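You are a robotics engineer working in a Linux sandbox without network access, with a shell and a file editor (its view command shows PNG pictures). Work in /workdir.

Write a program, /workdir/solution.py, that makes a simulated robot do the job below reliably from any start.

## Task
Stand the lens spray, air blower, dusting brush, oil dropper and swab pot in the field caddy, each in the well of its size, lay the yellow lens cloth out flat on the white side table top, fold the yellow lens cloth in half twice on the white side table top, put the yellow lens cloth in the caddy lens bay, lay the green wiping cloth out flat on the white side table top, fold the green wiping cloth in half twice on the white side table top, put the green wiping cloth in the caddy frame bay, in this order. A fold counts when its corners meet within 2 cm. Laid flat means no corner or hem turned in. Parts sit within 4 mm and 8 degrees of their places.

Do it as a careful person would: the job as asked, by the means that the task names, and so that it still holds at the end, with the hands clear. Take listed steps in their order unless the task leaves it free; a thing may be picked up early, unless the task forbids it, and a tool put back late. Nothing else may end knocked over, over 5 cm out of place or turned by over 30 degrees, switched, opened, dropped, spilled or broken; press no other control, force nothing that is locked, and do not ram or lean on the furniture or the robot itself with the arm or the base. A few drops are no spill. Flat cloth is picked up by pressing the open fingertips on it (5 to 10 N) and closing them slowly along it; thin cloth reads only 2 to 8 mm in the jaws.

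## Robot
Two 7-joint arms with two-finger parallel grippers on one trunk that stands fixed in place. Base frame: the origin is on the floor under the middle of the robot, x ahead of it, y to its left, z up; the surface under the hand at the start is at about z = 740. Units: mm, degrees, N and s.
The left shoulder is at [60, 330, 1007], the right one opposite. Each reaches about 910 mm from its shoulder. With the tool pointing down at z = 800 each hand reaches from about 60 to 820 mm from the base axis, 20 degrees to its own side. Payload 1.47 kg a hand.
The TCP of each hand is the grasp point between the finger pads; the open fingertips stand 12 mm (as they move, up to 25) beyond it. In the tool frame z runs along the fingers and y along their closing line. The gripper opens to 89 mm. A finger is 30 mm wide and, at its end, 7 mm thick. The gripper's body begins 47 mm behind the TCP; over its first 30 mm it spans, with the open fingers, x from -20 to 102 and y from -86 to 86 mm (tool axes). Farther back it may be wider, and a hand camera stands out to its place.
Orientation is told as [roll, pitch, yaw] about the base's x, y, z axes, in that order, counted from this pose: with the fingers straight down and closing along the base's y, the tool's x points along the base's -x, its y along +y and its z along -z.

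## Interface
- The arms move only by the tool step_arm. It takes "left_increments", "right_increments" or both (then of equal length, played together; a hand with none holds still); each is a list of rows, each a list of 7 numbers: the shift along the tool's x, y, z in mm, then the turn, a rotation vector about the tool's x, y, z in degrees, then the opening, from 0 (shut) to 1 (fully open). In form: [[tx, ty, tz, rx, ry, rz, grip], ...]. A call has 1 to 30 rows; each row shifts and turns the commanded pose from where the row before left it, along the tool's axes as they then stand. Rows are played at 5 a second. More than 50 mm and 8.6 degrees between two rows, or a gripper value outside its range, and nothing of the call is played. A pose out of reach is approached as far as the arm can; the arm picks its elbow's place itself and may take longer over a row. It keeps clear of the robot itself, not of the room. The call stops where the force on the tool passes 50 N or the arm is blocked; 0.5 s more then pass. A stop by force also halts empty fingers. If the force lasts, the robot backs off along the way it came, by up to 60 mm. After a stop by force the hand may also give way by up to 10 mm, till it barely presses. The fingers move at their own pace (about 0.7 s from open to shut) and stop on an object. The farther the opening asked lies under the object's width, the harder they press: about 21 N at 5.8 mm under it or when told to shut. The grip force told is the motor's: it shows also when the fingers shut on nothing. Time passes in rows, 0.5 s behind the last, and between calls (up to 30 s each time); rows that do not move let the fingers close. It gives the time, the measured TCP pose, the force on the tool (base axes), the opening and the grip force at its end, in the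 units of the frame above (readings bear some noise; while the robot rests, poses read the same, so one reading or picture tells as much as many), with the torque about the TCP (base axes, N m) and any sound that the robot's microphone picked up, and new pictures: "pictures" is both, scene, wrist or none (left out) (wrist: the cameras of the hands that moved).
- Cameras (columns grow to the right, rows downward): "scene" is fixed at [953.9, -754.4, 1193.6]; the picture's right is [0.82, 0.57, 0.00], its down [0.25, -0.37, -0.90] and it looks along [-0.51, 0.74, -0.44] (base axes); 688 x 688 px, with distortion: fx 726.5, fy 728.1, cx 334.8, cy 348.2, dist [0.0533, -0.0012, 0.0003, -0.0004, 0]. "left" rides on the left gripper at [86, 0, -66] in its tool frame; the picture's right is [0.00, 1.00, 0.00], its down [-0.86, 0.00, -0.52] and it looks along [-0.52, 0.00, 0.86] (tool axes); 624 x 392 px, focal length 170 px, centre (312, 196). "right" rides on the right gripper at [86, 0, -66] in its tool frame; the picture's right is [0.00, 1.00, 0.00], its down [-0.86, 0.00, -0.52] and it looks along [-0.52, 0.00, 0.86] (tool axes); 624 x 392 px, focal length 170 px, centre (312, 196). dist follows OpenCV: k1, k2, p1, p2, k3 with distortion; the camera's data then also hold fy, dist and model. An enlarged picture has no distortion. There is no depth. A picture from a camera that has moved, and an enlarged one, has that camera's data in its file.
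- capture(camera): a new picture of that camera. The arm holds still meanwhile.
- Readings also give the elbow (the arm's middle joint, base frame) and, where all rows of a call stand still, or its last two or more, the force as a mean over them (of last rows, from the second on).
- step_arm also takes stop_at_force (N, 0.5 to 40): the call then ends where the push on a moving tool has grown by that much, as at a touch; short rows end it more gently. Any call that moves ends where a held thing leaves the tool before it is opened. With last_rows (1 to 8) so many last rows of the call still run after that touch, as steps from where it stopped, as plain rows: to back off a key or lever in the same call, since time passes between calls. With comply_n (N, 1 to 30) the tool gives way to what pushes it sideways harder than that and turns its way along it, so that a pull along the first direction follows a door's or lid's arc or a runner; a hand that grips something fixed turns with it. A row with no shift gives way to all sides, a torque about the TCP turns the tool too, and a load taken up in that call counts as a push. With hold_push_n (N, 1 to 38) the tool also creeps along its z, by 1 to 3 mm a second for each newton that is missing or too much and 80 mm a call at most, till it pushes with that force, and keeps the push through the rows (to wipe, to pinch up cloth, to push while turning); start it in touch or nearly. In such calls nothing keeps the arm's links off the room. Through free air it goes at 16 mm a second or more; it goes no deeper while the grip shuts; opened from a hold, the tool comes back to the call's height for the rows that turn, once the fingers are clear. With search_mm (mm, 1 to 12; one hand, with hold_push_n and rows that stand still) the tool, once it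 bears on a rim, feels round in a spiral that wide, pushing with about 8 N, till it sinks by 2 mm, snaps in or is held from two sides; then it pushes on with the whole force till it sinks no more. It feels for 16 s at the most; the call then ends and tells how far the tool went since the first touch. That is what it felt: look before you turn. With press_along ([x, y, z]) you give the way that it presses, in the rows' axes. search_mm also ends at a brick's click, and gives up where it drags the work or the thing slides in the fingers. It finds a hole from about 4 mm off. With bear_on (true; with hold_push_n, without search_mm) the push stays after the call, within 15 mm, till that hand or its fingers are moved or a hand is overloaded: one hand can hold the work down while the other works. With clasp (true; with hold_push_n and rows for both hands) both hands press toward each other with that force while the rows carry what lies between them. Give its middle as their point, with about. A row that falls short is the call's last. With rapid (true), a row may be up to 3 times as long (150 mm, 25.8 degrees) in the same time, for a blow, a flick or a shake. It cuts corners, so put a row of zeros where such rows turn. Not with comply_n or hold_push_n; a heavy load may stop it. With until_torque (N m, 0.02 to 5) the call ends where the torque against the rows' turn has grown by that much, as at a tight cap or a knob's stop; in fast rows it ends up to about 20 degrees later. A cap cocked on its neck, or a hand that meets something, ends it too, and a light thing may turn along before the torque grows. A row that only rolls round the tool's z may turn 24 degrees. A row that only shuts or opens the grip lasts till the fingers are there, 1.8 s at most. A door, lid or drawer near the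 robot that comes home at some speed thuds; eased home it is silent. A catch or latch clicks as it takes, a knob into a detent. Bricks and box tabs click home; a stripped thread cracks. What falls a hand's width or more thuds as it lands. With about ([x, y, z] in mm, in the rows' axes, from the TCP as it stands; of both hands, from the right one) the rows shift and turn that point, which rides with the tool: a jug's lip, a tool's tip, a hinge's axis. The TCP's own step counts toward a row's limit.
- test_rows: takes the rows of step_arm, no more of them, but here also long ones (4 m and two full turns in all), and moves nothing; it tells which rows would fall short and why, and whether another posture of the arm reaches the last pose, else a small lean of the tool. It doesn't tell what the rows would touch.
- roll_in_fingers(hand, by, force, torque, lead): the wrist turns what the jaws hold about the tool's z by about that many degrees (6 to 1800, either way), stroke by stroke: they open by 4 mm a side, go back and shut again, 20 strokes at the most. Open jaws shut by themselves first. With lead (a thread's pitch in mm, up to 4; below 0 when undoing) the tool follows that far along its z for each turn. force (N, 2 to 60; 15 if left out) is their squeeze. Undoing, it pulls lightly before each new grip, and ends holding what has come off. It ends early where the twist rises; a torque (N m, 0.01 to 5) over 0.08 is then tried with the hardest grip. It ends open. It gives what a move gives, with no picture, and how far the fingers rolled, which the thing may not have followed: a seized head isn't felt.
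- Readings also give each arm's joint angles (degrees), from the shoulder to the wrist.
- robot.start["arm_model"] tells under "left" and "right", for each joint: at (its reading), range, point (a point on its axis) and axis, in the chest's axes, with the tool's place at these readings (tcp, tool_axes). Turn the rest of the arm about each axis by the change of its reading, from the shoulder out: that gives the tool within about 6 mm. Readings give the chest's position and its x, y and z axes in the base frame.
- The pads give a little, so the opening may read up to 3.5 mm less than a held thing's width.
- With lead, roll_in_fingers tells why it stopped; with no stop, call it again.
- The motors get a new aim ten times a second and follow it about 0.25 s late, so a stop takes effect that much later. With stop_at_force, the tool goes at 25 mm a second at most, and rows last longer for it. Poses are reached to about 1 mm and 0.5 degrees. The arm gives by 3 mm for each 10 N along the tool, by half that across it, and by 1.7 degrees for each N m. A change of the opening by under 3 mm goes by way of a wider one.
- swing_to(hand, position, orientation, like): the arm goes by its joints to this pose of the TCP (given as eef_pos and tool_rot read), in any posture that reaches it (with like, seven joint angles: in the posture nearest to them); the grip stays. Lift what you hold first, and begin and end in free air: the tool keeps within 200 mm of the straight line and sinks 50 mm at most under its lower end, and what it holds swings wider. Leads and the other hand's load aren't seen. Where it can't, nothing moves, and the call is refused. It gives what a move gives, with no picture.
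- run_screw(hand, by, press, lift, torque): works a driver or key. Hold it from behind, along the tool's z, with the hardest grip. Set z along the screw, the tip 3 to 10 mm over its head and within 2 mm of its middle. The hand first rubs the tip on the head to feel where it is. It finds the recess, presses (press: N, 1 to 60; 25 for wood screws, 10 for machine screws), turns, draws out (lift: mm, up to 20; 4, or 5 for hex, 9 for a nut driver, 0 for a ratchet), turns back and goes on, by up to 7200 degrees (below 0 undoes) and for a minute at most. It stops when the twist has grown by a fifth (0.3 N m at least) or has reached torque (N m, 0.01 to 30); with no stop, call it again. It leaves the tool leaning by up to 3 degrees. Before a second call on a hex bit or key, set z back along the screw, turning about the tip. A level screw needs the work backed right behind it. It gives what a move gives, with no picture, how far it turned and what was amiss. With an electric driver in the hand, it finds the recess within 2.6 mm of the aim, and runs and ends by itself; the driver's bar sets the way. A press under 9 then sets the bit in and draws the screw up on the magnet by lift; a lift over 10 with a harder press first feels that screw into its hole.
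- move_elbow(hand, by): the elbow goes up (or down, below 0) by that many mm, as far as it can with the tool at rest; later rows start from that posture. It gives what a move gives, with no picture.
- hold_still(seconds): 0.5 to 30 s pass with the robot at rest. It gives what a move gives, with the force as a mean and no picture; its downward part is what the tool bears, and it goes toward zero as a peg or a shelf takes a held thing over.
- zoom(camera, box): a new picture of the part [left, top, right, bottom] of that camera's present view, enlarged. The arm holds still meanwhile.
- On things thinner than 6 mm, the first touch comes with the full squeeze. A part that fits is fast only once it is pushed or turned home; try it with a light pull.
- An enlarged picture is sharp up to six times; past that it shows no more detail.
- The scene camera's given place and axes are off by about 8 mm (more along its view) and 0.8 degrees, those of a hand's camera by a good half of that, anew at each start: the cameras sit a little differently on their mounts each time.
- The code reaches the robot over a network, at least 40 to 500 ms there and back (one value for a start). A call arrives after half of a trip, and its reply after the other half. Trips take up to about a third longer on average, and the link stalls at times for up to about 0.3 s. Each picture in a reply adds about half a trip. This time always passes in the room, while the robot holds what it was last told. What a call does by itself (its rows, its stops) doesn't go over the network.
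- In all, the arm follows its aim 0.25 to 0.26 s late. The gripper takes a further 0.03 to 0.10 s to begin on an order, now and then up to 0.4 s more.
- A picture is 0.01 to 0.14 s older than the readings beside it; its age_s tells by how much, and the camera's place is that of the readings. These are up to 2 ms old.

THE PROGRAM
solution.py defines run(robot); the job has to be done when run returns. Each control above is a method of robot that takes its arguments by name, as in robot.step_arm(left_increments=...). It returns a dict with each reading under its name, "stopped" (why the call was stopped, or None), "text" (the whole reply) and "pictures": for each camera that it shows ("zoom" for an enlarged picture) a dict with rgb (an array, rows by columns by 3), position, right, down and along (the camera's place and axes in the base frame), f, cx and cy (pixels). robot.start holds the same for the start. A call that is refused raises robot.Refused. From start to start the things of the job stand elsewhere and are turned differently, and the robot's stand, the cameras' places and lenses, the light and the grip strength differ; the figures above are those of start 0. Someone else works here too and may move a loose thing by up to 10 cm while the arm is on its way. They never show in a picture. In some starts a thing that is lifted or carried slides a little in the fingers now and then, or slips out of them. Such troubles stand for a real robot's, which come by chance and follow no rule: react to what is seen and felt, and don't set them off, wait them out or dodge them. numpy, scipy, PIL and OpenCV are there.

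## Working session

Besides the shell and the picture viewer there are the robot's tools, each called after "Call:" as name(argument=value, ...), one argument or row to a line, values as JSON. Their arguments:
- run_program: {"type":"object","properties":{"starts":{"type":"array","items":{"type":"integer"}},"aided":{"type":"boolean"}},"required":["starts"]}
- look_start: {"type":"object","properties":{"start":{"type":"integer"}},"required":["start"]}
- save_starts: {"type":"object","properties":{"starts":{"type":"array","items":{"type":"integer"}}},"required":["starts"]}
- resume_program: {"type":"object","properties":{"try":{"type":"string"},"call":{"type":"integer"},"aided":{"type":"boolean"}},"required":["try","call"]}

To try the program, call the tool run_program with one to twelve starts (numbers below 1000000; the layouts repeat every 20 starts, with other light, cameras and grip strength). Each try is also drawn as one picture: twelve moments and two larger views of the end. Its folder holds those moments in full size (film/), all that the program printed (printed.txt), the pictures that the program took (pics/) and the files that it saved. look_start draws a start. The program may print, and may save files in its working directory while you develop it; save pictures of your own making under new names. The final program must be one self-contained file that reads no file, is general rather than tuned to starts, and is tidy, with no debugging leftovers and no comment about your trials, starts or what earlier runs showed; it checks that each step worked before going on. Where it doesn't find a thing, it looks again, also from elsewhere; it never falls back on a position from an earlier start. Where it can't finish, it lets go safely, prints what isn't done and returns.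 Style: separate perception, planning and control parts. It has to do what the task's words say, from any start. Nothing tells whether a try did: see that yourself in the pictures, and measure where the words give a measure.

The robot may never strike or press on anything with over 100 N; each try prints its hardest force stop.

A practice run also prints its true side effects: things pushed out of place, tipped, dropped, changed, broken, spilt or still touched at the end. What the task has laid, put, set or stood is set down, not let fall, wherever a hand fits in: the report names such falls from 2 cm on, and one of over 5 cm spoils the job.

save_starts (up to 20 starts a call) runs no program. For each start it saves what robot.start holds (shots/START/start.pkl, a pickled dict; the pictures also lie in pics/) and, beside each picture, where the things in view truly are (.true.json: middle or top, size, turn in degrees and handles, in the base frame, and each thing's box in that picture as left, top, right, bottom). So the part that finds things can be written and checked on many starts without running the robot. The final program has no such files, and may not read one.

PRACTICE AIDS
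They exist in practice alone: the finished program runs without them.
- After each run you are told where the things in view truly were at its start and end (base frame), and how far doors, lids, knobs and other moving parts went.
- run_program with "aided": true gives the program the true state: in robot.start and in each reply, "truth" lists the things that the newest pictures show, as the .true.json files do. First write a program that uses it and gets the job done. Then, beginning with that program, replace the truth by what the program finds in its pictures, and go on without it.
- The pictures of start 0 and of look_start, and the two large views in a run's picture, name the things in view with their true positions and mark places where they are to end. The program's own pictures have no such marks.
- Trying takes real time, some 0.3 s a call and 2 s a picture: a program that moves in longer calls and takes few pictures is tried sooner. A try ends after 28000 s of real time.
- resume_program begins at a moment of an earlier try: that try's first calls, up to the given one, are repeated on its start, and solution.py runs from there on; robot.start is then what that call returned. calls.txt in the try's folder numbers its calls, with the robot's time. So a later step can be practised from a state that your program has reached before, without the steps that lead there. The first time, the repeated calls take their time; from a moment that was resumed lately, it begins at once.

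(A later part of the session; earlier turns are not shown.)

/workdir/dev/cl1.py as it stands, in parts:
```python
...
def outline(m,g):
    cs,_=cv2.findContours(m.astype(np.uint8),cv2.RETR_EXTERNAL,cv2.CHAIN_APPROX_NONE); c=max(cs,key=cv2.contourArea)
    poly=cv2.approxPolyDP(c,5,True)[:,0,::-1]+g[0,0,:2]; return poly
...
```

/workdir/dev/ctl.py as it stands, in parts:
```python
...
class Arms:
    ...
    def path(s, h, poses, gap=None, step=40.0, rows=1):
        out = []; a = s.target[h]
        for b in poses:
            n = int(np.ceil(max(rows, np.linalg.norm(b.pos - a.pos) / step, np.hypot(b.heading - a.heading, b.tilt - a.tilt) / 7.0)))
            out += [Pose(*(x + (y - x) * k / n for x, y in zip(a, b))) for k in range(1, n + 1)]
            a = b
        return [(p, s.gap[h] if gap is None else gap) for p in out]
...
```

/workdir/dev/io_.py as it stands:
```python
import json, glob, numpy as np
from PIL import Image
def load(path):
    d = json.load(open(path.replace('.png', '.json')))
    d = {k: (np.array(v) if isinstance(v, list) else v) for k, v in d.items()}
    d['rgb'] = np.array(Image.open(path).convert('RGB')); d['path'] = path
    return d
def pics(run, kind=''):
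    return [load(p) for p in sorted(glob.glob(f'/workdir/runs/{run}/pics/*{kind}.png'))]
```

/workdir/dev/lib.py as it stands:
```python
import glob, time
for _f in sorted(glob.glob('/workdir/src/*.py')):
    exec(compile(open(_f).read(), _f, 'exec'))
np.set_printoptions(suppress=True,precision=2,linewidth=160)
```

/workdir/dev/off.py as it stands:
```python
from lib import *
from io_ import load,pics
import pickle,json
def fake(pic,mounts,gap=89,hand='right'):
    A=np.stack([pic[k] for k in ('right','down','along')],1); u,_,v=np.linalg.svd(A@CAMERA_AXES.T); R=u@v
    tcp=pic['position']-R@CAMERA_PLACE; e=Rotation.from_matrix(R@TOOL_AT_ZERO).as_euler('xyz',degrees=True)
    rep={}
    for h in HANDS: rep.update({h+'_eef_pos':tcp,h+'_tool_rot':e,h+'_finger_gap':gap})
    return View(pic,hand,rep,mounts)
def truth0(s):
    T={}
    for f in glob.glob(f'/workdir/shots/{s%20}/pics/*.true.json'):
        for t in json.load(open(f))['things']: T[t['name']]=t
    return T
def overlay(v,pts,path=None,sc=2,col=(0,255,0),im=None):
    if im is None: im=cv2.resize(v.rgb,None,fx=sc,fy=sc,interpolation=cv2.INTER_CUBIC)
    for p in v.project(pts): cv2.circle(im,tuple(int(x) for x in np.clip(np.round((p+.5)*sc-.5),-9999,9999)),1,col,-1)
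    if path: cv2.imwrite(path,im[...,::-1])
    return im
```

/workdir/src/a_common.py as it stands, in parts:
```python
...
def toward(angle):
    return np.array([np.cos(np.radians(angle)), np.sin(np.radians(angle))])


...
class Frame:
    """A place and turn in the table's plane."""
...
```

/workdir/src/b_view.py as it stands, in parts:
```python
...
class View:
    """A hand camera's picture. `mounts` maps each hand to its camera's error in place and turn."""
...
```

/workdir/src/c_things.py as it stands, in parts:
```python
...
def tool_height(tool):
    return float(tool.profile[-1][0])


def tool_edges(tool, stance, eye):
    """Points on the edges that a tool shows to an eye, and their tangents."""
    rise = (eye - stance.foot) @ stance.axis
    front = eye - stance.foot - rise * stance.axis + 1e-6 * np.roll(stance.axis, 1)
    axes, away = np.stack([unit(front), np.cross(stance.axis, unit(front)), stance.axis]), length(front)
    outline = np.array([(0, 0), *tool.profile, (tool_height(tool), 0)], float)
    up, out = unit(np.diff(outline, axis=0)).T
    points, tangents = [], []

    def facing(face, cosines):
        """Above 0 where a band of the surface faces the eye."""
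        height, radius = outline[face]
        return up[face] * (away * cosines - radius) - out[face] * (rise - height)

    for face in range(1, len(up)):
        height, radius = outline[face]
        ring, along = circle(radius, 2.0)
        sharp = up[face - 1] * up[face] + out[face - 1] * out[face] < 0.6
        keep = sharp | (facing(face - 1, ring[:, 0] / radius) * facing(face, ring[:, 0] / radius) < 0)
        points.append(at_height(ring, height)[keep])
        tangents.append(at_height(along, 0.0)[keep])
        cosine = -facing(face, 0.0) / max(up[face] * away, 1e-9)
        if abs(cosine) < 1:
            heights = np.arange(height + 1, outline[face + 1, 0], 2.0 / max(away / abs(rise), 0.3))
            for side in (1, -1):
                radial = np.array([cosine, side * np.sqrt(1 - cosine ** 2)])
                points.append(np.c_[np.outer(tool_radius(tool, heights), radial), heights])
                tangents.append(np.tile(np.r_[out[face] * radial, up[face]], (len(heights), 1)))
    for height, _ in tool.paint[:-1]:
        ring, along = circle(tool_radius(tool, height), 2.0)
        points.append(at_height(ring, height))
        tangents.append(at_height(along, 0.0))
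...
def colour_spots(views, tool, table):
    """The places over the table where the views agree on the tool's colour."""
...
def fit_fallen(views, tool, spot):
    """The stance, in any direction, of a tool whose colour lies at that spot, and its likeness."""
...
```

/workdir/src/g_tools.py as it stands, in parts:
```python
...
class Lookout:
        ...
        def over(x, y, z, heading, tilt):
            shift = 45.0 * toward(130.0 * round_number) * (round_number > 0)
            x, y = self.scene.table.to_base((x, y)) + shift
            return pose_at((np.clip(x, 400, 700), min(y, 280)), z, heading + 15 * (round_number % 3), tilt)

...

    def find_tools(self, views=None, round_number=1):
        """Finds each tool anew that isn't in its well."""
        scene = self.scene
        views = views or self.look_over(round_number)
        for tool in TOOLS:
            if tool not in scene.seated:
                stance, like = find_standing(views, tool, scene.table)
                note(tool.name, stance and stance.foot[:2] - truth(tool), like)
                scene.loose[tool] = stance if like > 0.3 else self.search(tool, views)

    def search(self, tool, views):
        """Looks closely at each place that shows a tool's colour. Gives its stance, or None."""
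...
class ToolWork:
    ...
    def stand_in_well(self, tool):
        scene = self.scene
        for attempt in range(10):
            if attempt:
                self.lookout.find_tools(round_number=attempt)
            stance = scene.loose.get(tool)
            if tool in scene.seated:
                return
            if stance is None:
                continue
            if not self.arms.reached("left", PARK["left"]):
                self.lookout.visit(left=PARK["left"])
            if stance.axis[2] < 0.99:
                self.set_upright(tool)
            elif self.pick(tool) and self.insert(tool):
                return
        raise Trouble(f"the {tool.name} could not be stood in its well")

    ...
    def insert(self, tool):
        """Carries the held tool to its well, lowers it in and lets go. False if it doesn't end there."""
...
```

```bash
cd /workdir; cat > dev/replay.py <<'E'
from off import *
import glob,os
def run_views(run):
    """{call n: [Views]} of a run, with the true things at each call"""
    d=glob.glob(f'/workdir/runs/{run}*')[0]; L=pickle.load(open(d+'/log.pkl','rb')); M=L['mounts']
    files={}
    for f in sorted(glob.glob(d+'/pics/*.png')): files.setdefault(os.path.basename(f).split('_',1)[1][:-4],[]).append(f)
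    out={}; T={}; TT={}; last=None
    for e in L['log']:
        if 'left_eef_pos' in e['rep']: last=e['rep']
        for t in e['rep'].get('truth',[]): T[t['name']]=t
        TT[e['n']]=dict(T)
        for c,p in e['pics'].items():
            f=files[c].pop(0); hand=e['args'].get('camera',c) if c=='zoom' else c
            if hand=='scene': continue
            pic=dict(p); pic['rgb']=cv2.imread(f)[...,::-1].copy(); v=View(pic,hand,last,M); v.file=f; v.n=e['n']
            out.setdefault(e['n'],[]).append(v)
    return out,TT,L
def table_of(T):
    t=[v for k,v in T.items() if 'table' in k][0]; return Frame(t['centre'][:2] if 'centre' in t else t['top'][:2],0)
E
cat > /tmp/t1.py <<'E'
import sys; sys.path.insert(0,'/workdir/dev')
from replay import *
V,TT,L=run_views('020_start15')
print({k:v for k,v in TT[21].items() if 'cloth' not in k})
views=V[20]+V[21]; tool=TOOLS[0]; table=Frame((510,148),0)
sp=colour_spots(views,tool,table); print(sp)
for rise in (-90,0,90):
  axis=np.r_[toward(0)*toward(rise)[0],toward(rise)[1]]
  for v in views: print(rise,len(tool_edges(tool,Stance(sp[0]-43*axis,axis),v.place)[0]))
E
python3 /tmp/t1.py
```

```text
{'dusting brush': {'name': 'dusting brush', 'centre': [611.0, 57.0, 785.0], 'size': [29.0, 29.0, 90.0], 'yaw': -136.0, 'tilt': 0, 'foot_top_z': [740.0, 830.0]}, 'lens spray': {'name': 'lens spray', 'centre': [429.0, 120.0, 756.0], 'size': [32.0, 32.0, 99.0], 'yaw': 14.0, 'tilt': 90, 'foot_top_z': [739.0, 774.0]}, 'oil dropper': {'name': 'oil dropper', 'centre': [377.0, 57.0, 772.0], 'size': [16.0, 16.0, 64.0], 'yaw': 60.0, 'tilt': 0, 'foot_top_z': [740.0, 804.0]}, 'air blower': {'name': 'air blower', 'centre': [231.0, 172.0, 799.0], 'size': [44.0, 44.0, 118.0], 'yaw': 30.0, 'tilt': 0, 'foot_top_z': [740.0, 858.0]}, 'swab pot': {'name':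 'swab pot', 'centre': [485.0, 82.0, 780.0], 'size': [50.0, 50.0, 80.0], 'yaw': 10.0, 'tilt': 0, 'foot_top_z': [740.0, 820.0]}, 'white side table top': {'name': 'white side table top', 'top': [510.0, 148.0, 740.0], 'size': [763.0, 570.0], 'yaw': -90.0}, 'caddy lens bay': {'name': 'caddy lens bay', 'top': [344.0, -127.0, 744.0], 'size': [176.0, 162.0], 'yaw': -90.0}, 'caddy frame bay': {'name': 'caddy frame bay', 'top': [509.0, -127.0, 744.0], 'size': [176.0, 162.0], 'yaw': -90.0}, 'field caddy': {'name': 'field caddy', 'centre': [488.0, -127.0, 757.0], 'size': [182.0, 456.0, 34.0], 'yaw': -90.0, 'tilt': 0, 'foot_top_z': [740.0, 774.0]}, 'stub aerial': {'name': 'stub aerial', 'centre': [445.0, -387.0, 795.0], 'size': [13.0, 13.0, 50.0], 'yaw': -90.0, 'tilt': 0, 'foot_top_z': [770.0, 820.0]}, 'green key cap': {'name': 'green key cap', 'centre': [283.0, -315.0, 775.0], 'size': [15.0, 15.0, 11.0], 'yaw': -90.0, 'tilt': 0, 'foot_top_z': [770.0, 781.0]}, 'bench scale': {'name': 'bench scale', 'centre': [595.0, -335.0, 769.0], 'size': [150.0, 200.0, 18.0], 'yaw': -90.0, 'tilt': 0, 'foot_top_z': [760.0, 778.0]}, 'round cell': {'name': 'round cell', 'centre': [333.0, -365.0, 781.0], 'size': [65.0, 18.0, 18.0], 'yaw': -90.0, 'tilt': 0, 'foot_top_z': [772.0, 790.0]}, 'bench scale tare button': {'name': 'bench scale tare button', 'centre': [516.0, -384.0, 779.0], 'handles': [[516.0, -384.0, 781.0]], 'moves': 'slides', 'axis': [0.0, 0.0, -1.0], 'now': -0.0, 'shut_open': [0.0, 2.0]}}
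[array([429. , 114.5, 770. ]), array([417. , 130.5, 746. ]), array([437. ,  98.5, 800. ]), array([433. , 138.5, 812. ])]
-90 201
-90 191
-90 215
-90 211
0 705
0 747
0 301
0 443
90 201
90 199
90 211
90 209
```

```bash
cd /workdir; cat > /tmp/t1.py <<'E'
import sys; sys.path.insert(0,'/workdir/dev')
from replay import *
V,TT,L=run_views('020_start15')
views=V[20]+V[21]; tool=TOOLS[0]; table=Frame((510,148),0)
sp=colour_spots(views,tool,table); print(sp)
for s in sp:
 for rise in (-90, -40, -15, 0, 15, 40, 65, 90):
  for turn in np.linspace(0, 360, max(int(24 * toward(rise)[0]), 1), False):
   axis=np.r_[toward(turn)*toward(rise)[0],toward(rise)[1]]
   for v in views:
    n=len(tool_edges(tool,Stance(s-43*axis,axis),v.place)[0])
    if n==0 or n>3000: print(s,rise,turn,n,v.place, (v.place-s+43*axis)@axis)
E
python3 /tmp/t1.py | head
```

```text
[array([429. , 114.5, 770. ]), array([417. , 130.5, 746. ]), array([437. ,  98.5, 800. ]), array([433. , 138.5, 812. ])]
[429.  114.5 770. ] -40 40.0 4284 [ 495.99  310.33 1060.62] -8.066039826211005
[429.  114.5 770. ] -40 100.0 6860 [ 495.99  310.33 1060.62] -4.984597008503436
[429.  114.5 770. ] -40 260.0 6036 [ 439.71  -63.57 1051.92] -5.299618333902271
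[429.  114.5 770. ] -40 280.0 12902 [ 439.71  -63.57 1051.92] -2.451200345092457
[429.  114.5 770. ] -40 280.0 6128 [ 581.07  -36.06 1053.73] -5.568193918018618
[429.  114.5 770. ] -40 340.0 3639 [ 581.07  -36.06 1053.73] 9.53335966266103
[429.  114.5 770. ] -15 234.7826086956522 9245 [ 581.07  -36.06 1053.73] 3.669090389413568
[429.  114.5 770. ] 0 15.0 4453 [ 439.71  -63.57 1051.92] 7.253371808286932
[429.  114.5 770. ] 0 60.0 3068 [ 581.07  -36.06 1053.73] -11.352847474502822
```

```bash
cd /workdir; python3 - <<'E'
import re
p='src/c_things.py'; s=open(p).read()
s=s.replace("heights = np.arange(height + 1, outline[face + 1, 0], 2.0 / max(away / abs(rise), 0.3))","heights = np.arange(height + 1, outline[face + 1, 0], spacing)")
s=s.replace("""    points, tangents = [], []

    def facing""","""    points, tangents, spacing = [], [], 2.0 / max(away / np.hypot(away, rise), 0.3)

    def facing""")
open(p,'w').write(s)
E
cat > /tmp/t1.py <<'E'
import sys; sys.path.insert(0,'/workdir/dev')
from replay import *
for s,k in ((15,0),(18,0),(19,2),(17,1),(12,0)):
    V,TT,L=run_views(f'020_start{s}'); ns=sorted(V)[-2:]; views=V[ns[0]]+V[ns[1]]; T=TT[ns[1]]; tool=TOOLS[k]; table=Frame(T['white side table top']['top'][:2],0)
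    print(s,T[tool.name]); t=time.time()
    for sp in colour_spots(views,tool,table):
        st,like=fit_fallen(views,tool,sp); print('  ',sp,st.foot+tool_height(tool)/2*st.axis,st.axis,round(like,2),round(time.time()-t,1))
E
python3 /tmp/t1.py
```

```text
15 {'name': 'lens spray', 'centre': [429.0, 120.0, 756.0], 'size': [32.0, 32.0, 99.0], 'yaw': 14.0, 'tilt': 90, 'foot_top_z': [739.0, 774.0]}
   [429.  114.5 770. ] [428.47 121.61 755.69] [-0.26  0.97 -0.03] 0.32 5.1
   [417.  130.5 746. ] [421.14 130.49 747.37] [-0.14 -0.49 -0.86] 0.22 9.3
   [437.   98.5 800. ] [431.2  101.71 782.27] [-0.24  0.96 -0.13] 0.15 13.6
   [433.  138.5 812. ] [438.01 135.66 791.6 ] [-0.43  0.54 -0.72] 0.09 17.9
18 {'name': 'lens spray', 'centre': [767.0, -171.0, 767.0], 'size': [32.0, 32.0, 99.0], 'yaw': -123.0, 'tilt': 111, 'foot_top_z': [734.0, 801.0]}
   [ 773.  -174.5  770. ] [ 766.13 -170.75  768.1 ] [ 0.79 -0.51 -0.35] 0.49 4.8
   [ 757.  -166.5  800. ] [ 752.01 -159.98  799.1 ] [ 0.56 -0.54 -0.63] 0.3 8.9
   [ 789.  -186.5  746. ] [ 771.79 -174.77  764.11] [ 0.79 -0.56 -0.26] 0.45 13.2
19 {'name': 'dusting brush', 'centre': [696.0, -108.0, 783.0], 'size': [29.0, 29.0, 90.0], 'yaw': -73.0, 'tilt': 87, 'foot_top_z': [762.0, 804.0]}
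   [ 675.  -114.5  788. ] [ 697.98 -108.42  783.32] [0.95 0.3  0.07] 0.51 4.2
   [ 527.  -282.5  812. ] [ 501.51 -263.79  788.48] [-0.42  0.59 -0.69] 0.16 8.0
   [ 739.  -282.5  794. ] [ 711.24 -259.49  801.17] [-0.83  0.53 -0.18] 0.22 11.4
   [ 615.  -282.5  782. ] [ 610.27 -272.9   783.73] [-0.97  0.21  0.12] 0.16 15.2
17 {'name': 'air blower', 'centre': [608.0, -75.0, 795.0], 'size': [44.0, 44.0, 118.0], 'yaw': 15.0, 'tilt': 42, 'foot_top_z': [731.0, 860.0]}
   [615.  -63.5 776. ] [608.91 -75.86 795.08] [-0.27 -0.6   0.75] 0.51 4.7
   [607.  -67.5 806. ] [608.69 -76.06 797.05] [-0.27 -0.6   0.75] 0.49 8.9
   [623.  -67.5 746. ] [619.95 -91.31 772.98] [-0.06 -0.94  0.33] 0.25 13.3
   [615.  -91.5 764. ] [610.25 -82.97 791.71] [-0.23 -0.75  0.62] 0.36 17.5
12 {'name': 'lens spray', 'centre': [622.0, -60.0, 790.0], 'size': [32.0, 32.0, 99.0], 'yaw': 115.0, 'tilt': 0, 'foot_top_z': [740.0, 839.0]}
   [619.  -63.5 770. ] [622.75 -60.17 788.68] [ 0.01 -0.04  1.  ] 0.55 5.2
   [631.  -87.5 746. ] [633.13 -89.95 766.82] [-0.07 -0.13  0.99] 0.2 10.0
   [607.  -15.5 812. ] [611.98 -35.79 808.82] [-0.13 -0.15  0.98] 0.15 14.6
   [615.  -39.5 788. ] [622.48 -60.22 788.88] [ 0.01 -0.04  1.  ] 0.55 18.8
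```

```bash
cd /workdir; python3 - <<'E'
p='src/g_tools.py'; s=open(p).read()
s=s.replace('''    def find_tools(self, views=None, round_number=1):
        """Finds each tool anew that isn't in its well."""''','''    def find_tools(self, views=None, round_number=1, doubted=None):
        """Finds each tool anew that isn't in its well. The doubted one may well have fallen over."""''')
s=s.replace("scene.loose[tool] = stance if like > 0.3 else self.search(tool, views)","""sure = like > (0.3 if tool == doubted else 0.13)
                scene.loose[tool] = stance if sure else self.search(tool, views)""")
s=s.replace("self.lookout.find_tools(round_number=attempt)","self.lookout.find_tools(round_number=attempt, doubted=tool)")
open(p,'w').write(s)
E
```

```text
(no output)
```

Call:
run_program(
  starts=[3,12,13,14,15,17,18,19],
  aided=true,
)

```text
start 3: the program ran to its end; ended at 415 s after 131 calls; force stops 0; side effects: none; picture: runs/021_start3/film.png
truly, at the start (base frame, mm): dusting brush middle [638.0, 56.0, 785.0], turned 119.0 degrees; lens spray middle [643.0, 110.0, 790.0], turned -98.0 degrees; oil dropper middle [620.0, -11.0, 772.0], turned 145.0 degrees; air blower middle [688.0, -30.0, 799.0], turned 94.0 degrees; swab pot middle [533.0, 149.0, 780.0], turned 50.0 degrees; yellow lens cloth middle [517.0, 313.0, 755.0], its own corners [[440.0, 346.0, 741.0], [491.0, 320.0, 741.0], [597.0, 216.0, 741.0], [455.0, 313.0, 760.0]], 27% lying open; white side table top top [660.0, 98.0, 740.0], turned -90.0 degrees; caddy lens bay top [494.0, -177.0, 744.0], turned -90.0 degrees; green wiping cloth middle [665.0, 322.0, 757.0], its own corners [[698.0, 371.0, 741.0], [721.0, 303.0, 742.0], [705.0, 305.0, 780.0], [571.0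, 347.0, 741.0]], 26% lying open; caddy frame bay top [659.0, -177.0, 744.0], turned -90.0 degrees; green key cap middle [433.0, -365.0, 775.0], turned -90.0 degrees; stub aerial middle [595.0, -349.0, 795.0], turned -90.0 degrees; field caddy middle [638.0, -177.0, 757.0], turned -90.0 degrees; round cell middle [483.0, -415.0, 781.0], turned -90.0 degrees; red key cap middle [433.0, -415.0, 775.0], turned -90.0 degrees; stub aerial middle [595.0, -393.0, 795.0], turned -90.0 degrees
truly, at the end (base frame, mm): dusting brush middle [816.0, 157.0, 753.0], turned -104.0 degrees; lens spray middle [766.0, -177.0, 793.0], turned -168.0 degrees; oil dropper middle [620.0, -11.0, 772.0], turned 145.0 degrees; air blower middle [830.0, -134.0, 803.0], turned 78.0 degrees; swab pot middle [533.0, 149.0, 780.0], turned 50.0 degrees; yellow lens cloth middle [517.0, 313.0, 755.0], its own corners [[440.0, 346.0, 741.0], [491.0, 320.0, 741.0], [597.0, 216.0, 741.0], [455.0, 313.0, 760.0]], 27% lying open; white side table top top [660.0, 98.0, 740.0], turned -90.0 degrees; caddy lens bay top [494.0, -177.0, 744.0], turned -90.0 degrees; green wiping cloth middle [665.0, 322.0, 757.0], its own corners [[698.0, 371.0, 741.0], [721.0, 303.0, 742.0], [705.0, 305.0, 780.0], [571.0, 347.0, 741.0]], 26% lying open; caddy frame bay top [659.0, -177.0, 744.0], turned -90.0 degrees; field caddy middle [638.0, -177.0, 757.0], turned -90.0 degrees
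truly, parts that move: bench scale tare button slides from 0 (shut) to 2 (open) mm: -0 at the start, -0 to -0 on the way, -0 at the end
2, in wrapped
    try: body(SPY)
         ~~~~^^^^^
  File "solution.py", line 18, in body
    for tool in TOOLS: work.stand_in_well(tool)
                       ~~~~~~~~~~~~~~~~~~^^^^^^
  File "/workdir/src/g_tools.py", line 142, in stand_in_well
    raise Trouble(f"the {tool.name} could not be stood in its well")
lib.Trouble: the dusting brush could not be stood in its well
[131 t414 r732] END

start 12: the program ran to its end; ended at 461 s after 113 calls; force stops 0; side effects: none; picture: runs/021_start12/film.png
truly, at the start (base frame, mm): dusting brush middle [408.0, 126.0, 785.0], turned 91.0 degrees; lens spray middle [570.0, 47.0, 790.0], turned 129.0 degrees; oil dropper middle [364.0, 80.0, 772.0], turned 70.0 degrees; air blower middle [384.0, -5.0, 799.0], turned -133.0 degrees; swab pot middle [551.0, 190.0, 780.0], turned 13.0 degrees; yellow lens cloth middle [417.0, 313.0, 755.0], its own corners [[340.0, 347.0, 741.0], [391.0, 320.0, 741.0], [497.0, 216.0, 741.0], [355.0, 313.0, 760.0]], 27% lying open; white side table top top [560.0, 98.0, 740.0], turned -90.0 degrees; caddy lens bay top [394.0, -177.0, 744.0], turned -90.0 degrees; green wiping cloth middle [565.0, 322.0, 757.0], its own corners [[598.0, 371.0, 741.0], [621.0, 303.0, 742.0], [605.0, 305.0, 780.0], [471.0, 347.0, 741.0]], 26% lying open; caddy frame bay top [559.0, -177.0, 744.0], turned -90.0 degrees; field caddy middle [538.0, -177.0, 757.0], turned -90.0 degrees; stub aerial middle [495.0, -349.0, 795.0], turned -90.0 degrees; stub aerial middle [495.0, -393.0, 795.0], turned -90.0 degrees; green key cap middle [333.0, -365.0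, 775.0], turned -90.0 degrees; round cell middle [435.0, -415.0, 781.0], turned -90.0 degrees; round cell middle [383.0, -415.0, 781.0], turned -90.0 degrees
truly, at the end (base frame, mm): dusting brush middle [408.0, 126.0, 785.0], turned 91.0 degrees; lens spray middle [617.0, -160.0, 760.0], turned 180.0 degrees; oil dropper middle [364.0, 80.0, 772.0], turned 70.0 degrees; air blower middle [384.0, -5.0, 799.0], turned -133.0 degrees; swab pot middle [551.0, 190.0, 780.0], turned 13.0 degrees; yellow lens cloth middle [417.0, 313.0, 755.0], its own corners [[340.0, 347.0, 741.0], [391.0, 320.0, 741.0], [497.0, 216.0, 741.0], [355.0, 313.0, 760.0]], 27% lying open; white side table top top [560.0, 98.0, 740.0], turned -90.0 degrees; caddy lens bay top [394.0, -177.0, 744.0], turned -90.0 degrees; green wiping cloth middle [565.0, 322.0, 757.0], its own corners [[598.0, 371.0, 741.0], [621.0, 303.0, 742.0], [605.0, 305.0, 780.0], [471.0, 347.0, 741.0]], 26% lying open; caddy frame bay top [559.0, -177.0, 744.0], turned -90.0 degrees; field caddy middle [538.0, -177.0, 757.0], turned -90.0 degrees
truly, parts that move: bench scale tare button slides from 0 (shut) to 2 (open) mm: -0 at the start, -0 to -0 on the way, -0 at the end
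e 42, in wrapped
    try: body(SPY)
         ~~~~^^^^^
  File "solution.py", line 18, in body
    for tool in TOOLS: work.stand_in_well(tool)
                       ~~~~~~~~~~~~~~~~~~^^^^^^
  File "/workdir/src/g_tools.py", line 142, in stand_in_well
    raise Trouble(f"the {tool.name} could not be stood in its well")
lib.Trouble: the lens spray could not be stood in its well
[113 t461 r830] END

start 13: the program ran to its end; ended at 158 s after 76 calls; force stops 0; side effects: none; picture: runs/021_start13/film.png
truly, at the start (base frame, mm): dusting brush middle [289.0, 144.0, 785.0], turned -170.0 degrees; lens spray middle [535.0, 258.0, 790.0], turned -53.0 degrees; oil dropper middle [529.0, 30.0, 772.0], turned 128.0 degrees; air blower middle [389.0, 33.0, 799.0], turned 58.0 degrees; swab pot middle [367.0, 131.0, 780.0], turned 51.0 degrees; yellow lens cloth middle [418.0, 363.0, 755.0], its own corners [[340.0, 397.0, 741.0], [391.0, 370.0, 741.0], [497.0, 266.0, 741.0], [355.0, 363.0, 760.0]], 27% lying open; white side table top top [560.0, 148.0, 740.0], turned -90.0 degrees; caddy lens bay top [394.0, -127.0, 744.0], turned -90.0 degrees; green wiping cloth middle [565.0, 372.0, 757.0], its own corners [[598.0, 421.0, 741.0], [621.0, 353.0, 742.0], [605.0, 355.0, 780.0], [471.0, 397.0, 741.0]], 26% lying open; caddy frame bay top [559.0, -127.0, 744.0], turned -90.0 degrees; field caddy middle [538.0, -127.0, 757.0], turned -90.0 degrees; stub aerial middle [495.0, -299.0, 795.0], turned -90.0 degrees; stub aerial middle [495.0, -343.0, 795.0], turned -90.0 degrees; green key cap middle [333.0, -315.0, 775.0], turned -90.0 degrees; round cell middle [435.0, -365.0, 781.0], turned -90.0 degrees
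truly, at the end (base frame, mm): dusting brush middle [665.0, -67.0, 789.0], turned 125.0 degrees; lens spray middle [666.0, -126.0, 793.0], turned -91.0 degrees; oil dropper middle [666.0, -186.0, 776.0], turned 103.0 degrees; air blower middle [730.0, -83.0, 803.0], turned 24.0 degrees; swab pot middle [731.0, -169.0, 784.0], turned -13.0 degrees; yellow lens cloth middle [418.0, 363.0, 755.0], its own corners [[340.0, 397.0, 741.0], [391.0, 370.0, 741.0], [497.0, 266.0, 741.0], [355.0, 363.0, 760.0]], 27% lying open; white side table top top [560.0, 148.0, 740.0], turned -90.0 degrees; caddy lens bay top [394.0, -127.0, 744.0], turned -90.0 degrees; green wiping cloth middle [565.0, 372.0, 757.0], its own corners [[598.0, 421.0, 741.0], [621.0, 353.0, 742.0], [605.0, 355.0, 780.0], [471.0, 397.0, 741.0]], 26% lying open; caddy frame bay top [559.0, -127.0, 744.0], turned -90.0 degrees; bench scale middle [645.0, -335.0, 769.0], turned -90.0 degrees; field caddy middle [538.0, -127.0, 757.0], turned -90.0 degrees; lint-free cloth middle [888.0, -340.0, 761.0], its own corners [[793.0, -267.0, 761.0], [794.0, -410.0, 761.0], [980.0, -410.0, 761.0], [979.0, -267.0, 761.0]], 100% lying open; stub aerial middle [495.0, -299.0, 795.0], turned -90.0 degrees; servo tester switch middle [775.0, -435.0, 791.0], turned to -22.0 degrees (shut -22.0, open 22.0); bench scale tare button middle [566.0, -384.0, 779.0], slid to -0.0 (shut 0.0, open 2.0)
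truly, parts that move: bench scale tare button slides from 0 (shut) to 2 (open) mm: -0 at the start, -0 to -0 on the way, -0 at the end; servo tester switch turns from -22 (shut) to 22 (open) degrees: -22 at the start, -22 to -22 on the way, -22 at the end
ab pot heading 56.46 30.00 room 40.00 hover [-1.3,0.7] 0.46
[69 t144 r172]   closed 48.70 27.60 [-0.1,-0.6,3.0] [0.8,0.3,1.2]
[69 t144 r172]   route (837 837 838 838 863 863 932 932 863)
[71 t150 r179]   caddy [0.1,-0.3] 0.21 0.25
[72 t153 r182]   high 1.10 [0.0,0.0] [0.2,0.6] 48.70
[75 t157 r187]   caddy [-0.3,0.4] 0.21 0.39
[76 t157 r188]   seated 0.62 [731.0,-169.0,784.0] 0
[76 t157 r188] END

start 14: the program ran to its end; ended at 243 s after 112 calls; force stops 0; side effects: none; picture: runs/021_start14/film.png
truly, at the start (base frame, mm): dusting brush middle [413.0, 277.0, 785.0], turned -132.0 degrees; lens spray middle [608.0, 50.0, 790.0], turned -17.0 degrees; oil dropper middle [474.0, 15.0, 772.0], turned -139.0 degrees; air blower middle [550.0, 159.0, 799.0], turned -164.0 degrees; swab pot middle [492.0, 81.0, 780.0], turned 159.0 degrees; yellow lens cloth middle [468.0, 363.0, 755.0], its own corners [[390.0, 396.0, 741.0], [441.0, 370.0, 741.0], [547.0, 266.0, 741.0], [405.0, 363.0, 760.0]], 27% lying open; white side table top top [610.0, 148.0, 740.0], turned -90.0 degrees; caddy lens bay top [444.0, -127.0, 744.0], turned -90.0 degrees; green wiping cloth middle [615.0, 372.0, 757.0], its own corners [[648.0, 421.0, 741.0], [671.0, 353.0, 742.0], [655.0, 355.0, 780.0], [521.0, 397.0, 741.0]], 26% lying open; caddy frame bay top [609.0, -127.0, 744.0], turned -90.0 degrees; field caddy middle [588.0, -127.0, 757.0], turned -90.0 degrees; stub aerial middle [545.0, -299.0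, 795.0], turned -90.0 degrees; green key cap middle [383.0, -315.0, 775.0], turned -90.0 degrees; stub aerial middle [545.0, -343.0, 795.0], turned -90.0 degrees; round cell middle [485.0, -365.0, 781.0], turned -90.0 degrees; round cell middle [433.0, -365.0, 781.0], turned -90.0 degrees
truly, at the end (base frame, mm): dusting brush middle [716.0, -68.0, 789.0], turned 178.0 degrees; lens spray middle [716.0, -128.0, 793.0], turned -40.0 degrees; oil dropper middle [717.0, -187.0, 776.0], turned 165.0 degrees; air blower middle [780.0, -84.0, 803.0], turned 165.0 degrees; swab pot middle [781.0, -171.0, 784.0], turned 113.0 degrees; yellow lens cloth middle [468.0, 363.0, 755.0], its own corners [[390.0, 396.0, 741.0], [441.0, 370.0, 741.0], [547.0, 266.0, 741.0], [405.0, 363.0, 760.0]], 27% lying open; white side table top top [610.0, 148.0, 740.0], turned -90.0 degrees; caddy lens bay top [444.0, -127.0, 744.0], turned -90.0 degrees; green wiping cloth middle [615.0, 372.0, 757.0], its own corners [[648.0, 421.0, 741.0], [671.0, 353.0, 742.0], [655.0, 355.0, 780.0], [521.0, 397.0, 741.0]], 26% lying open; caddy frame bay top [609.0, -127.0, 744.0], turned -90.0 degrees; bench scale middle [695.0, -335.0, 769.0], turned -90.0 degrees; field caddy middle [588.0, -127.0, 757.0], turned -90.0 degrees; lint-free cloth middle [938.0, -340.0, 761.0], its own corners [[843.0, -267.0, 761.0], [844.0, -410.0, 761.0], [1030.0, -410.0, 761.0], [1029.0, -267.0, 761.0]], 100% lying open; stub aerial middle [545.0, -299.0, 795.0], turned -90.0 degrees; servo tester switch middle [825.0, -435.0, 791.0], turned to -22.0 degrees (shut -22.0, open 22.0); bench scale tare button middle [616.0, -384.0, 779.0], slid to -0.0 (shut 0.0, open 2.0)
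truly, parts that move: bench scale tare button slides from 0 (shut) to 2 (open) mm: -0 at the start, -0 to -0 on the way, -0 at the end; servo tester switch turns from -22 (shut) to 22 (open) degrees: -22 at the start, -22 to -22 on the way, -22 at the end
swab pot heading 43.50 30.00 room 40.00 hover [0.5,-0.1] 0.44
[105 t230 r311]   closed 49.60 27.90 [0.3,1.1,2.9] [0.6,0.6,1.3]
[105 t230 r311]   route (837 837 863 863 932 932 932)
[107 t235 r321]   caddy [0.0,0.3] 0.02 0.28
[108 t239 r326]   high 1.60 [0.0,0.0] [-0.3,-0.7] 49.60
[111 t242 r331]   caddy [0.0,-0.3] 0.02 0.37
[112 t242 r332]   seated 0.58 [781.0,-171.0,784.0] 0
[112 t242 r332] END

start 15: the program ran to its end; ended at 537 s after 172 calls; force stops 0; side effects: none; picture: runs/021_start15/film.png
truly, at the start (base frame, mm): dusting brush middle [611.0, 57.0, 785.0], turned -136.0 degrees; lens spray middle [406.0, 125.0, 790.0], turned 36.0 degrees; oil dropper middle [377.0, 57.0, 772.0], turned 60.0 degrees; air blower middle [231.0, 172.0, 799.0], turned 30.0 degrees; swab pot middle [484.0, 82.0, 780.0], turned 10.0 degrees; yellow lens cloth middle [367.0, 363.0, 755.0], its own corners [[290.0, 397.0, 741.0], [341.0, 370.0, 741.0], [447.0, 266.0, 741.0], [305.0, 364.0, 760.0]], 27% lying open; white side table top top [510.0, 148.0, 740.0], turned -90.0 degrees; caddy lens bay top [344.0, -127.0, 744.0], turned -90.0 degrees; green wiping cloth middle [514.0, 373.0, 757.0], its own corners [[548.0, 421.0, 741.0], [571.0, 353.0, 742.0], [555.0, 356.0, 780.0], [421.0, 398.0, 741.0]], 26% lying open; caddy frame bay top [509.0, -127.0, 744.0], turned -90.0 degrees; field caddy middle [488.0, -127.0, 757.0], turned -90.0 degrees; stub aerial middle [445.0, -299.0, 795.0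], turned -90.0 degrees; stub aerial middle [445.0, -343.0, 795.0], turned -90.0 degrees; green key cap middle [283.0, -315.0, 775.0], turned -90.0 degrees; bench scale middle [595.0, -335.0, 769.0], turned -90.0 degrees
truly, at the end (base frame, mm): dusting brush middle [611.0, 57.0, 785.0], turned -136.0 degrees; lens spray middle [388.0, 202.0, 755.0], turned 38.0 degrees; oil dropper middle [377.0, 57.0, 772.0], turned 60.0 degrees; air blower middle [231.0, 172.0, 799.0], turned 30.0 degrees; swab pot middle [561.0, 63.0, 780.0], turned 11.0 degrees; yellow lens cloth middle [367.0, 363.0, 755.0], its own corners [[290.0, 397.0, 741.0], [341.0, 370.0, 741.0], [447.0, 266.0, 741.0], [305.0, 364.0, 760.0]], 27% lying open; white side table top top [510.0, 148.0, 740.0], turned -90.0 degrees; caddy lens bay top [344.0, -127.0, 744.0], turned -90.0 degrees; green wiping cloth middle [514.0, 373.0, 757.0], its own corners [[548.0, 421.0, 741.0], [571.0, 353.0, 742.0], [555.0, 356.0, 780.0], [421.0, 398.0, 741.0]], 26% lying open; caddy frame bay top [509.0, -127.0, 744.0], turned -90.0 degrees; field caddy middle [488.0, -127.0, 757.0], turned -90.0 degrees
truly, parts that move: bench scale tare button slides from 0 (shut) to 2 (open) mm: -0 at the start, -0 to -0 on the way, -0 at the end
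e 42, in wrapped
    try: body(SPY)
         ~~~~^^^^^
  File "solution.py", line 18, in body
    for tool in TOOLS: work.stand_in_well(tool)
                       ~~~~~~~~~~~~~~~~~~^^^^^^
  File "/workdir/src/g_tools.py", line 142, in stand_in_well
    raise Trouble(f"the {tool.name} could not be stood in its well")
lib.Trouble: the lens spray could not be stood in its well
[172 t537 r899] END

start 17: the program ran to its end; ended at 448 s after 117 calls; force stops 0; side effects: none; picture: runs/021_start17/film.png
truly, at the start (base frame, mm): dusting brush middle [391.0, -10.0, 785.0], turned -131.0 degrees; lens spray middle [332.0, 68.0, 790.0], turned 63.0 degrees; oil dropper middle [339.0, 236.0, 772.0], turned 26.0 degrees; air blower middle [472.0, 95.0, 799.0], turned 36.0 degrees; swab pot middle [595.0, 44.0, 780.0], turned -32.0 degrees; yellow lens cloth middle [417.0, 313.0, 755.0], its own corners [[340.0, 347.0, 741.0], [391.0, 320.0, 741.0], [497.0, 216.0, 741.0], [355.0, 313.0, 760.0]], 27% lying open; white side table top top [560.0, 98.0, 740.0], turned -90.0 degrees; caddy lens bay top [394.0, -177.0, 744.0], turned -90.0 degrees; green wiping cloth middle [565.0, 322.0, 757.0], its own corners [[598.0, 371.0, 741.0], [621.0, 303.0, 742.0], [605.0, 305.0, 780.0], [471.0, 347.0, 741.0]], 26% lying open; caddy frame bay top [559.0, -177.0, 744.0], turned -90.0 degrees; field caddy middle [538.0, -177.0, 757.0], turned -90.0 degrees; stub aerial middle [495.0, -349.0, 795.0], turned -90.0 degrees; green key cap middle [333.0, -365.0, 775.0], turned -90.0 degrees; stub aerial middle [495.0, -393.0, 795.0], turned -90.0 degrees; round cell middle [383.0, -415.0, 781.0], turned -90.0 degrees; round cell middle [435.0, -415.0, 781.0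], turned -90.0 degrees
truly, at the end (base frame, mm): dusting brush middle [391.0, -10.0, 785.0], turned -131.0 degrees; lens spray middle [667.0, -178.0, 793.0], turned 22.0 degrees; oil dropper middle [339.0, 236.0, 772.0], turned 26.0 degrees; air blower middle [573.0, 102.0, 763.0], turned -40.0 degrees; swab pot middle [595.0, 44.0, 780.0], turned -32.0 degrees; yellow lens cloth middle [417.0, 313.0, 755.0], its own corners [[340.0, 347.0, 741.0], [391.0, 320.0, 741.0], [497.0, 216.0, 741.0], [355.0, 313.0, 760.0]], 27% lying open; white side table top top [560.0, 98.0, 740.0], turned -90.0 degrees; caddy lens bay top [394.0, -177.0, 744.0], turned -90.0 degrees; green wiping cloth middle [565.0, 322.0, 757.0], its own corners [[598.0, 371.0, 741.0], [621.0, 303.0, 742.0], [605.0, 305.0, 780.0], [471.0, 347.0, 741.0]], 26% lying open; caddy frame bay top [559.0, -177.0, 744.0], turned -90.0 degrees; field caddy middle [538.0, -177.0, 757.0], turned -90.0 degrees
truly, parts that move: bench scale tare button slides from 0 (shut) to 2 (open) mm: -0 at the start, -0 to -0 on the way, -0 at the end
e 42, in wrapped
    try: body(SPY)
         ~~~~^^^^^
  File "solution.py", line 18, in body
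    for tool in TOOLS: work.stand_in_well(tool)
                       ~~~~~~~~~~~~~~~~~~^^^^^^
  File "/workdir/src/g_tools.py", line 142, in stand_in_well
    raise Trouble(f"the {tool.name} could not be stood in its well")
lib.Trouble: the air blower could not be stood in its well
[117 t448 r793] END

start 18: the program ran to its end; ended at 537 s after 151 calls; force stops 0; side effects: pressed on wallx- with the arm or base; picture: runs/021_start18/film.png
truly, at the start (base frame, mm): dusting brush middle [655.0, 70.0, 785.0], turned 117.0 degrees; lens spray middle [527.0, 29.0, 790.0], turned -35.0 degrees; oil dropper middle [368.0, 113.0, 772.0], turned -62.0 degrees; air blower middle [424.0, 153.0, 799.0], turned 156.0 degrees; swab pot middle [423.0, 33.0, 780.0], turned 97.0 degrees; yellow lens cloth middle [467.0, 313.0, 755.0], its own corners [[390.0, 347.0, 741.0], [441.0, 320.0, 741.0], [547.0, 216.0, 741.0], [405.0, 314.0, 760.0]], 27% lying open; white side table top top [610.0, 99.0, 740.0], turned -90.0 degrees; caddy lens bay top [444.0, -177.0, 744.0], turned -90.0 degrees; green wiping cloth middle [614.0, 323.0, 757.0], its own corners [[648.0, 371.0, 741.0], [671.0, 303.0, 742.0], [655.0, 306.0, 780.0], [521.0, 348.0, 741.0]], 26% lying open; caddy frame bay top [609.0, -177.0, 744.0], turned -90.0 degrees; field caddy middle [588.0, -177.0, 757.0], turned -90.0 degrees; green key cap middle [383.0, -365.0, 775.0], turned -90.0 degrees; stub aerial middle [545.0, -349.0, 795.0], turned -90.0 degrees; round cell middle [433.0, -415.0, 781.0], turned -90.0 degrees; red key cap middle [383.0, -415.0, 775.0], turned -90.0 degrees; stub aerial middle [545.0, -393.0, 795.0], turned -90.0 degrees
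truly, at the end (base frame, mm): dusting brush middle [655.0, 70.0, 785.0], turned 117.0 degrees; lens spray middle [563.0, 170.0, 755.0], turned -45.0 degrees; oil dropper middle [368.0, 113.0, 772.0], turned -62.0 degrees; air blower middle [424.0, 153.0, 799.0], turned 156.0 degrees; swab pot middle [423.0, 33.0, 780.0], turned 97.0 degrees; yellow lens cloth middle [467.0, 313.0, 755.0], its own corners [[390.0, 347.0, 741.0], [441.0, 320.0, 741.0], [547.0, 216.0, 741.0], [405.0, 314.0, 760.0]], 27% lying open; white side table top top [610.0, 99.0, 740.0], turned -90.0 degrees; caddy lens bay top [444.0, -177.0, 744.0], turned -90.0 degrees; green wiping cloth middle [614.0, 323.0, 757.0], its own corners [[648.0, 371.0, 741.0], [671.0, 303.0, 742.0], [655.0, 306.0, 780.0], [521.0, 348.0, 741.0]], 26% lying open; caddy frame bay top [609.0, -177.0, 744.0], turned -90.0 degrees; field caddy middle [588.0, -177.0, 757.0], turned -90.0 degrees
truly, parts that move: bench scale tare button slides from 0 (shut) to 2 (open) mm: -0 at the start, -0 to -0 on the way, -0 at the end; servo tester switch turns from -22 (shut) to 22 (open) degrees: -22 at the start, -22 to -22 on the way, -22 at the end
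e 42, in wrapped
    try: body(SPY)
         ~~~~^^^^^
  File "solution.py", line 18, in body
    for tool in TOOLS: work.stand_in_well(tool)
                       ~~~~~~~~~~~~~~~~~~^^^^^^
  File "/workdir/src/g_tools.py", line 142, in stand_in_well
    raise Trouble(f"the {tool.name} could not be stood in its well")
lib.Trouble: the lens spray could not be stood in its well
[151 t537 r848] END

start 19: the program ran to its end; ended at 763 s after 222 calls; force stops 0; side effects: none; picture: runs/021_start19/film.png
truly, at the start (base frame, mm): dusting brush middle [365.0, 9.0, 785.0], turned 39.0 degrees; lens spray middle [497.0, 109.0, 790.0], turned -77.0 degrees; oil dropper middle [421.0, 169.0, 772.0], turned 180.0 degrees; air blower middle [445.0, -36.0, 799.0], turned 107.0 degrees; swab pot middle [569.0, 25.0, 780.0], turned -37.0 degrees; yellow lens cloth middle [417.0, 313.0, 755.0], its own corners [[340.0, 347.0, 741.0], [391.0, 320.0, 741.0], [497.0, 216.0, 741.0], [355.0, 314.0, 760.0]], 27% lying open; white side table top top [560.0, 99.0, 740.0], turned -90.0 degrees; caddy lens bay top [394.0, -177.0, 744.0], turned -90.0 degrees; green wiping cloth middle [564.0, 323.0, 757.0], its own corners [[598.0, 371.0, 741.0], [621.0, 303.0, 742.0], [605.0, 306.0, 780.0], [471.0, 348.0, 741.0]], 26% lying open; caddy frame bay top [559.0, -177.0, 744.0], turned -90.0 degrees; field caddy middle [538.0, -177.0, 757.0], turned -90.0 degrees; stub aerial middle [495.0, -349.0, 795.0], turned -90.0 degrees; stub aerial middle [495.0, -393.0, 795.0], turned -90.0 degrees; green key cap middle [333.0, -365.0, 775.0], turned -90.0 degrees; round cell middle [435.0, -415.0, 781.0], turned -90.0 degrees; round cell middle [383.0, -415.0, 781.0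], turned -90.0 degrees
truly, at the end (base frame, mm): dusting brush middle [666.0, -118.0, 789.0], turned 15.0 degrees; lens spray middle [663.0, -179.0, 795.0], turned -101.0 degrees; oil dropper middle [666.0, -237.0, 776.0], turned 135.0 degrees; air blower middle [732.0, -131.0, 804.0], turned 59.0 degrees; swab pot middle [701.0, -166.0, 794.0], turned -92.0 degrees; yellow lens cloth middle [417.0, 313.0, 755.0], its own corners [[340.0, 347.0, 741.0], [391.0, 320.0, 741.0], [497.0, 216.0, 741.0], [355.0, 314.0, 760.0]], 27% lying open; white side table top top [560.0, 99.0, 740.0], turned -90.0 degrees; caddy lens bay top [394.0, -177.0, 744.0], turned -90.0 degrees; green wiping cloth middle [564.0, 323.0, 757.0], its own corners [[598.0, 371.0, 741.0], [621.0, 303.0, 742.0], [605.0, 306.0, 780.0], [471.0, 348.0, 741.0]], 26% lying open; caddy frame bay top [559.0, -177.0, 744.0], turned -90.0 degrees; field caddy middle [538.0, -177.0, 757.0], turned -90.0 degrees; bench scale middle [645.0, -385.0, 769.0], turned -90.0 degrees; stub aerial middle [495.0, -349.0, 795.0], turned -90.0 degrees; stub aerial middle [495.0, -393.0, 795.0], turned -90.0 degrees; bench scale tare button middle [566.0, -434.0, 779.0], slid to -0.0 (shut 0.0, open 2.0); lint-free cloth middle [888.0, -390.0, 761.0], its own corners [[793.0, -317.0, 761.0], [794.0, -460.0, 761.0], [980.0, -460.0, 761.0], [979.0, -317.0, 761.0]], 100% lying open
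truly, parts that move: bench scale tare button slides from 0 (shut) to 2 (open) mm: -0 at the start, -0 to -0 on the way, -0 at the end; servo tester switch turns from -22 (shut) to 22 (open) degrees: -22 at the start, -22 to -22 on the way, -22 at the end
ne 42, in wrapped
    try: body(SPY)
         ~~~~^^^^^
  File "solution.py", line 18, in body
    for tool in TOOLS: work.stand_in_well(tool)
                       ~~~~~~~~~~~~~~~~~~^^^^^^
  File "/workdir/src/g_tools.py", line 142, in stand_in_well
    raise Trouble(f"the {tool.name} could not be stood in its well")
lib.Trouble: the swab pot could not be stood in its well
[222 t762 r1126] END
```

```bash
cd /workdir; cat > dev/pr.sh <<'E'
#!/bin/bash
# pr.sh RUN from-pattern lines
grep -v '^ *$' /workdir/runs/$1/printed.txt | sed -n "/${2:-.}/,\$p" | grep -v -E "${4:-^zzz}" | cut -c1-${5:-210} | head -${3:-40}
E
chmod +x dev/pr.sh; X='(spray|blower|brush|dropper|pot) \[|route|caddy \['; for s in 3 12 15; do echo "== $s"; dev/pr.sh 021_start$s DROP 16 "$X"; done
```

```text
== 3
[42 t90 r113] DROP dusting brush 0.20
[48 t101 r156]   search (([817.2,157.7,753.6] 0.54) ([841.8,-310.1,767.5] 0.24) ([822.7,-273.3,786.0] 0.12) ([816.9,157.6,753.4] 0.54)) [816.0,157.0,753.0]
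[55 t127 r188]   close [817.2,157.9,753.8] [92.1,-38.6,5.7] 0.54 [816.0,157.0,753.0] 88
[55 t127 r190]   fallen 42.00 None None None
[55 t127 r191]   fallen 32.00 None None None
[57 t137 r218]   search (([816.8,158.4,753.5] 0.52) ([539.0,-273.8,815.3] 0.15) ([639.5,-296.9,802.0] 0.24) ([795.7,165.0,786.1] 0.14)) [816.0,157.0,753.0]
  [61] > right hand out of reach, approached as far as the arm can: row 3 (row 3: joint 1 at its end (1 is at the shoulder); short by 42.0 mm and 0.0 degrees)
  [63] > right hand out of reach, approached as far as the arm can: row 2 (row 2: joint 1 at its end (1 is at the shoulder); short by 35.0 mm and 0.0 degrees)
[64 t162 r240]   close [817.9,158.1,751.7] [91.3,-39.5,10.1] 0.55 [816.0,157.0,753.0] 88
[64 t162 r240]   fallen 42.00 None None None
[64 t162 r240]   fallen 32.00 None None None
[66 t172 r292]   search (([816.7,157.7,753.6] 0.55) ([830.6,-297.4,766.8] 0.27) ([619.3,-273.5,784.4] 0.14) ([597.7,-273.5,784.8] 0.14)) [816.0,157.0,753.0]
  [70] > right hand out of reach, approached as far as the arm can: row 3 (row 3: joint 1 at its end (1 is at the shoulder); short by 27.0 mm and 0.0 degrees)
  [72] > right hand out of reach, approached as far as the arm can: row 2 (row 2: joint 1 at its end (1 is at the shoulder); short by 34.0 mm and 0.0 degrees)
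[73 t198 r324]   close [817.4,157.6,754.0] [91.6,-39.2,8.4] 0.54 [816.0,157.0,753.0] 88
[73 t198 r325]   fallen 42.00 None None None
== 12
[16 t46 r66] DROP lens spray 0.47
[21 t57 r96]   search (([617.7,-159.7,760.4] 0.61) ([617.9,-160.0,760.3] 0.61) ([619.4,-152.7,787.9] 0.33) ([619.0,-184.9,754.7] 0.08)) [617.0,-160.0,760.0]
[28 t84 r130]   close [616.9,-159.5,760.2] [-0.3,-100.0,-0.1] 0.62 [617.0,-160.0,760.0] 90
[28 t84 r137]   fallen 50.00 None None None
[28 t84 r139]   fallen 40.00 None None None
[30 t98 r186]   search (([618.6,-159.8,760.5] 0.54) ([619.3,-138.9,790.1] 0.32) ([618.6,-159.8,760.4] 0.54) ([618.4,-160.0,760.7] 0.53)) [617.0,-160.0,760.0]
[38 t128 r215]   close [617.0,-159.8,760.6] [-0.6,-100.0,0.7] 0.64 [617.0,-160.0,760.0] 90
[38 t128 r220]   fallen 50.00 None None None
[38 t128 r223]   fallen 40.00 None None None
[40 t142 r267]   search (([617.0,-159.7,760.2] 0.58) ([623.8,-140.4,784.4] 0.31) ([617.4,-157.8,759.7] 0.50) ([623.0,-156.8,743.8] 0.46)) [617.0,-160.0,760.0]
[47 t171 r295]   close [617.0,-159.6,760.8] [-0.2,-100.0,1.4] 0.63 [617.0,-160.0,760.0] 90
[47 t171 r296] oil dropper None 0.00
[47 t171 r296]   search () [364.0,80.0,772.0]
[47 t171 r297]   fallen 50.00 None None None
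[47 t171 r298]   fallen 40.00 None None None
[49 t184 r342]   search (([617.5,-159.4,760.4] 0.63) ([625.8,-155.4,741.9] 0.50) ([615.2,-145.0,800.8] 0.31) ([624.8,-181.4,744.2] 0.12)) [617.0,-160.0,760.0]
== 15
[16 t48 r69] DROP lens spray 0.11
[21 t57 r100]   search (([423.7,121.1,756.2] 0.37) ([424.5,127.0,765.2] 0.30) ([426.9,101.0,783.5] 0.16) ([433.6,134.9,789.8] 0.08)) [425.0,120.0,756.0]
[28 t85 r134]   close [425.0,120.3,756.4] [-29.6,95.5,-0.4] 0.51 [425.0,120.0,756.0] 90
[28 t85 r137]   fallen 50.00 ([422.0,129.8,774.2] 107.22 -20) 19.43 ([359.0,198.5,799.4] 60.50 70.25)
  [29] > right hand out of reach, approached as far as the arm can: row 11 (row 11: the arm would meet the other arm; short by 6.0 mm and 6.0 degrees)
  [30] > right hand out of reach, approached as far as the arm can: row 1 (row 1: the arm would meet the other arm; short by 21.0 mm and 1.0 degrees)
  [31] > right hand out of reach, approached as far as the arm can: row 1 (row 1: the arm would meet the other arm; short by 9.0 mm and 0.0 degrees)
[31 t96 r145]   not taken None [-5.0,1.6,157.6]
[33 t103 r190]   search (([423.7,121.1,756.6] 0.28) ([423.8,121.3,756.5] 0.28) ([425.4,105.9,772.8] 0.16) ([434.4,131.2,786.0] 0.09)) [425.0,120.0,756.0]
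[40 t134 r223]   close [425.0,120.3,756.6] [-29.9,95.4,-1.5] 0.51 [425.0,120.0,756.0] 90
[40 t134 r224]   fallen 50.00 ([422.0,129.9,774.4] 107.41 -20) 19.31 ([359.0,198.5,799.2] 60.50 70.87)
  [41] > right hand out of reach, approached as far as the arm can: row 11 (row 11: the arm would meet the other arm; short by 5.0 mm and 5.0 degrees)
  [42] > right hand out of reach, approached as far as the arm can: row 1 (row 1: the arm would meet the other arm; short by 23.0 mm and 1.0 degrees)
  [43] > right hand out of reach, approached as far as the arm can: row 1 (row 1: the arm would meet the other arm; short by 10.0 mm and 0.0 degrees)
[43 t145 r233]   not taken None [-3.8,2.2,161.3]
[45 t152 r280]   search (([435.1,115.8,769.0] 0.26) ([432.6,85.8,798.1] 0.06) ([425.2,114.2,751.6] 0.23) ([436.2,108.8,782.4] 0.17)) [425.0,120.0,756.0]
```

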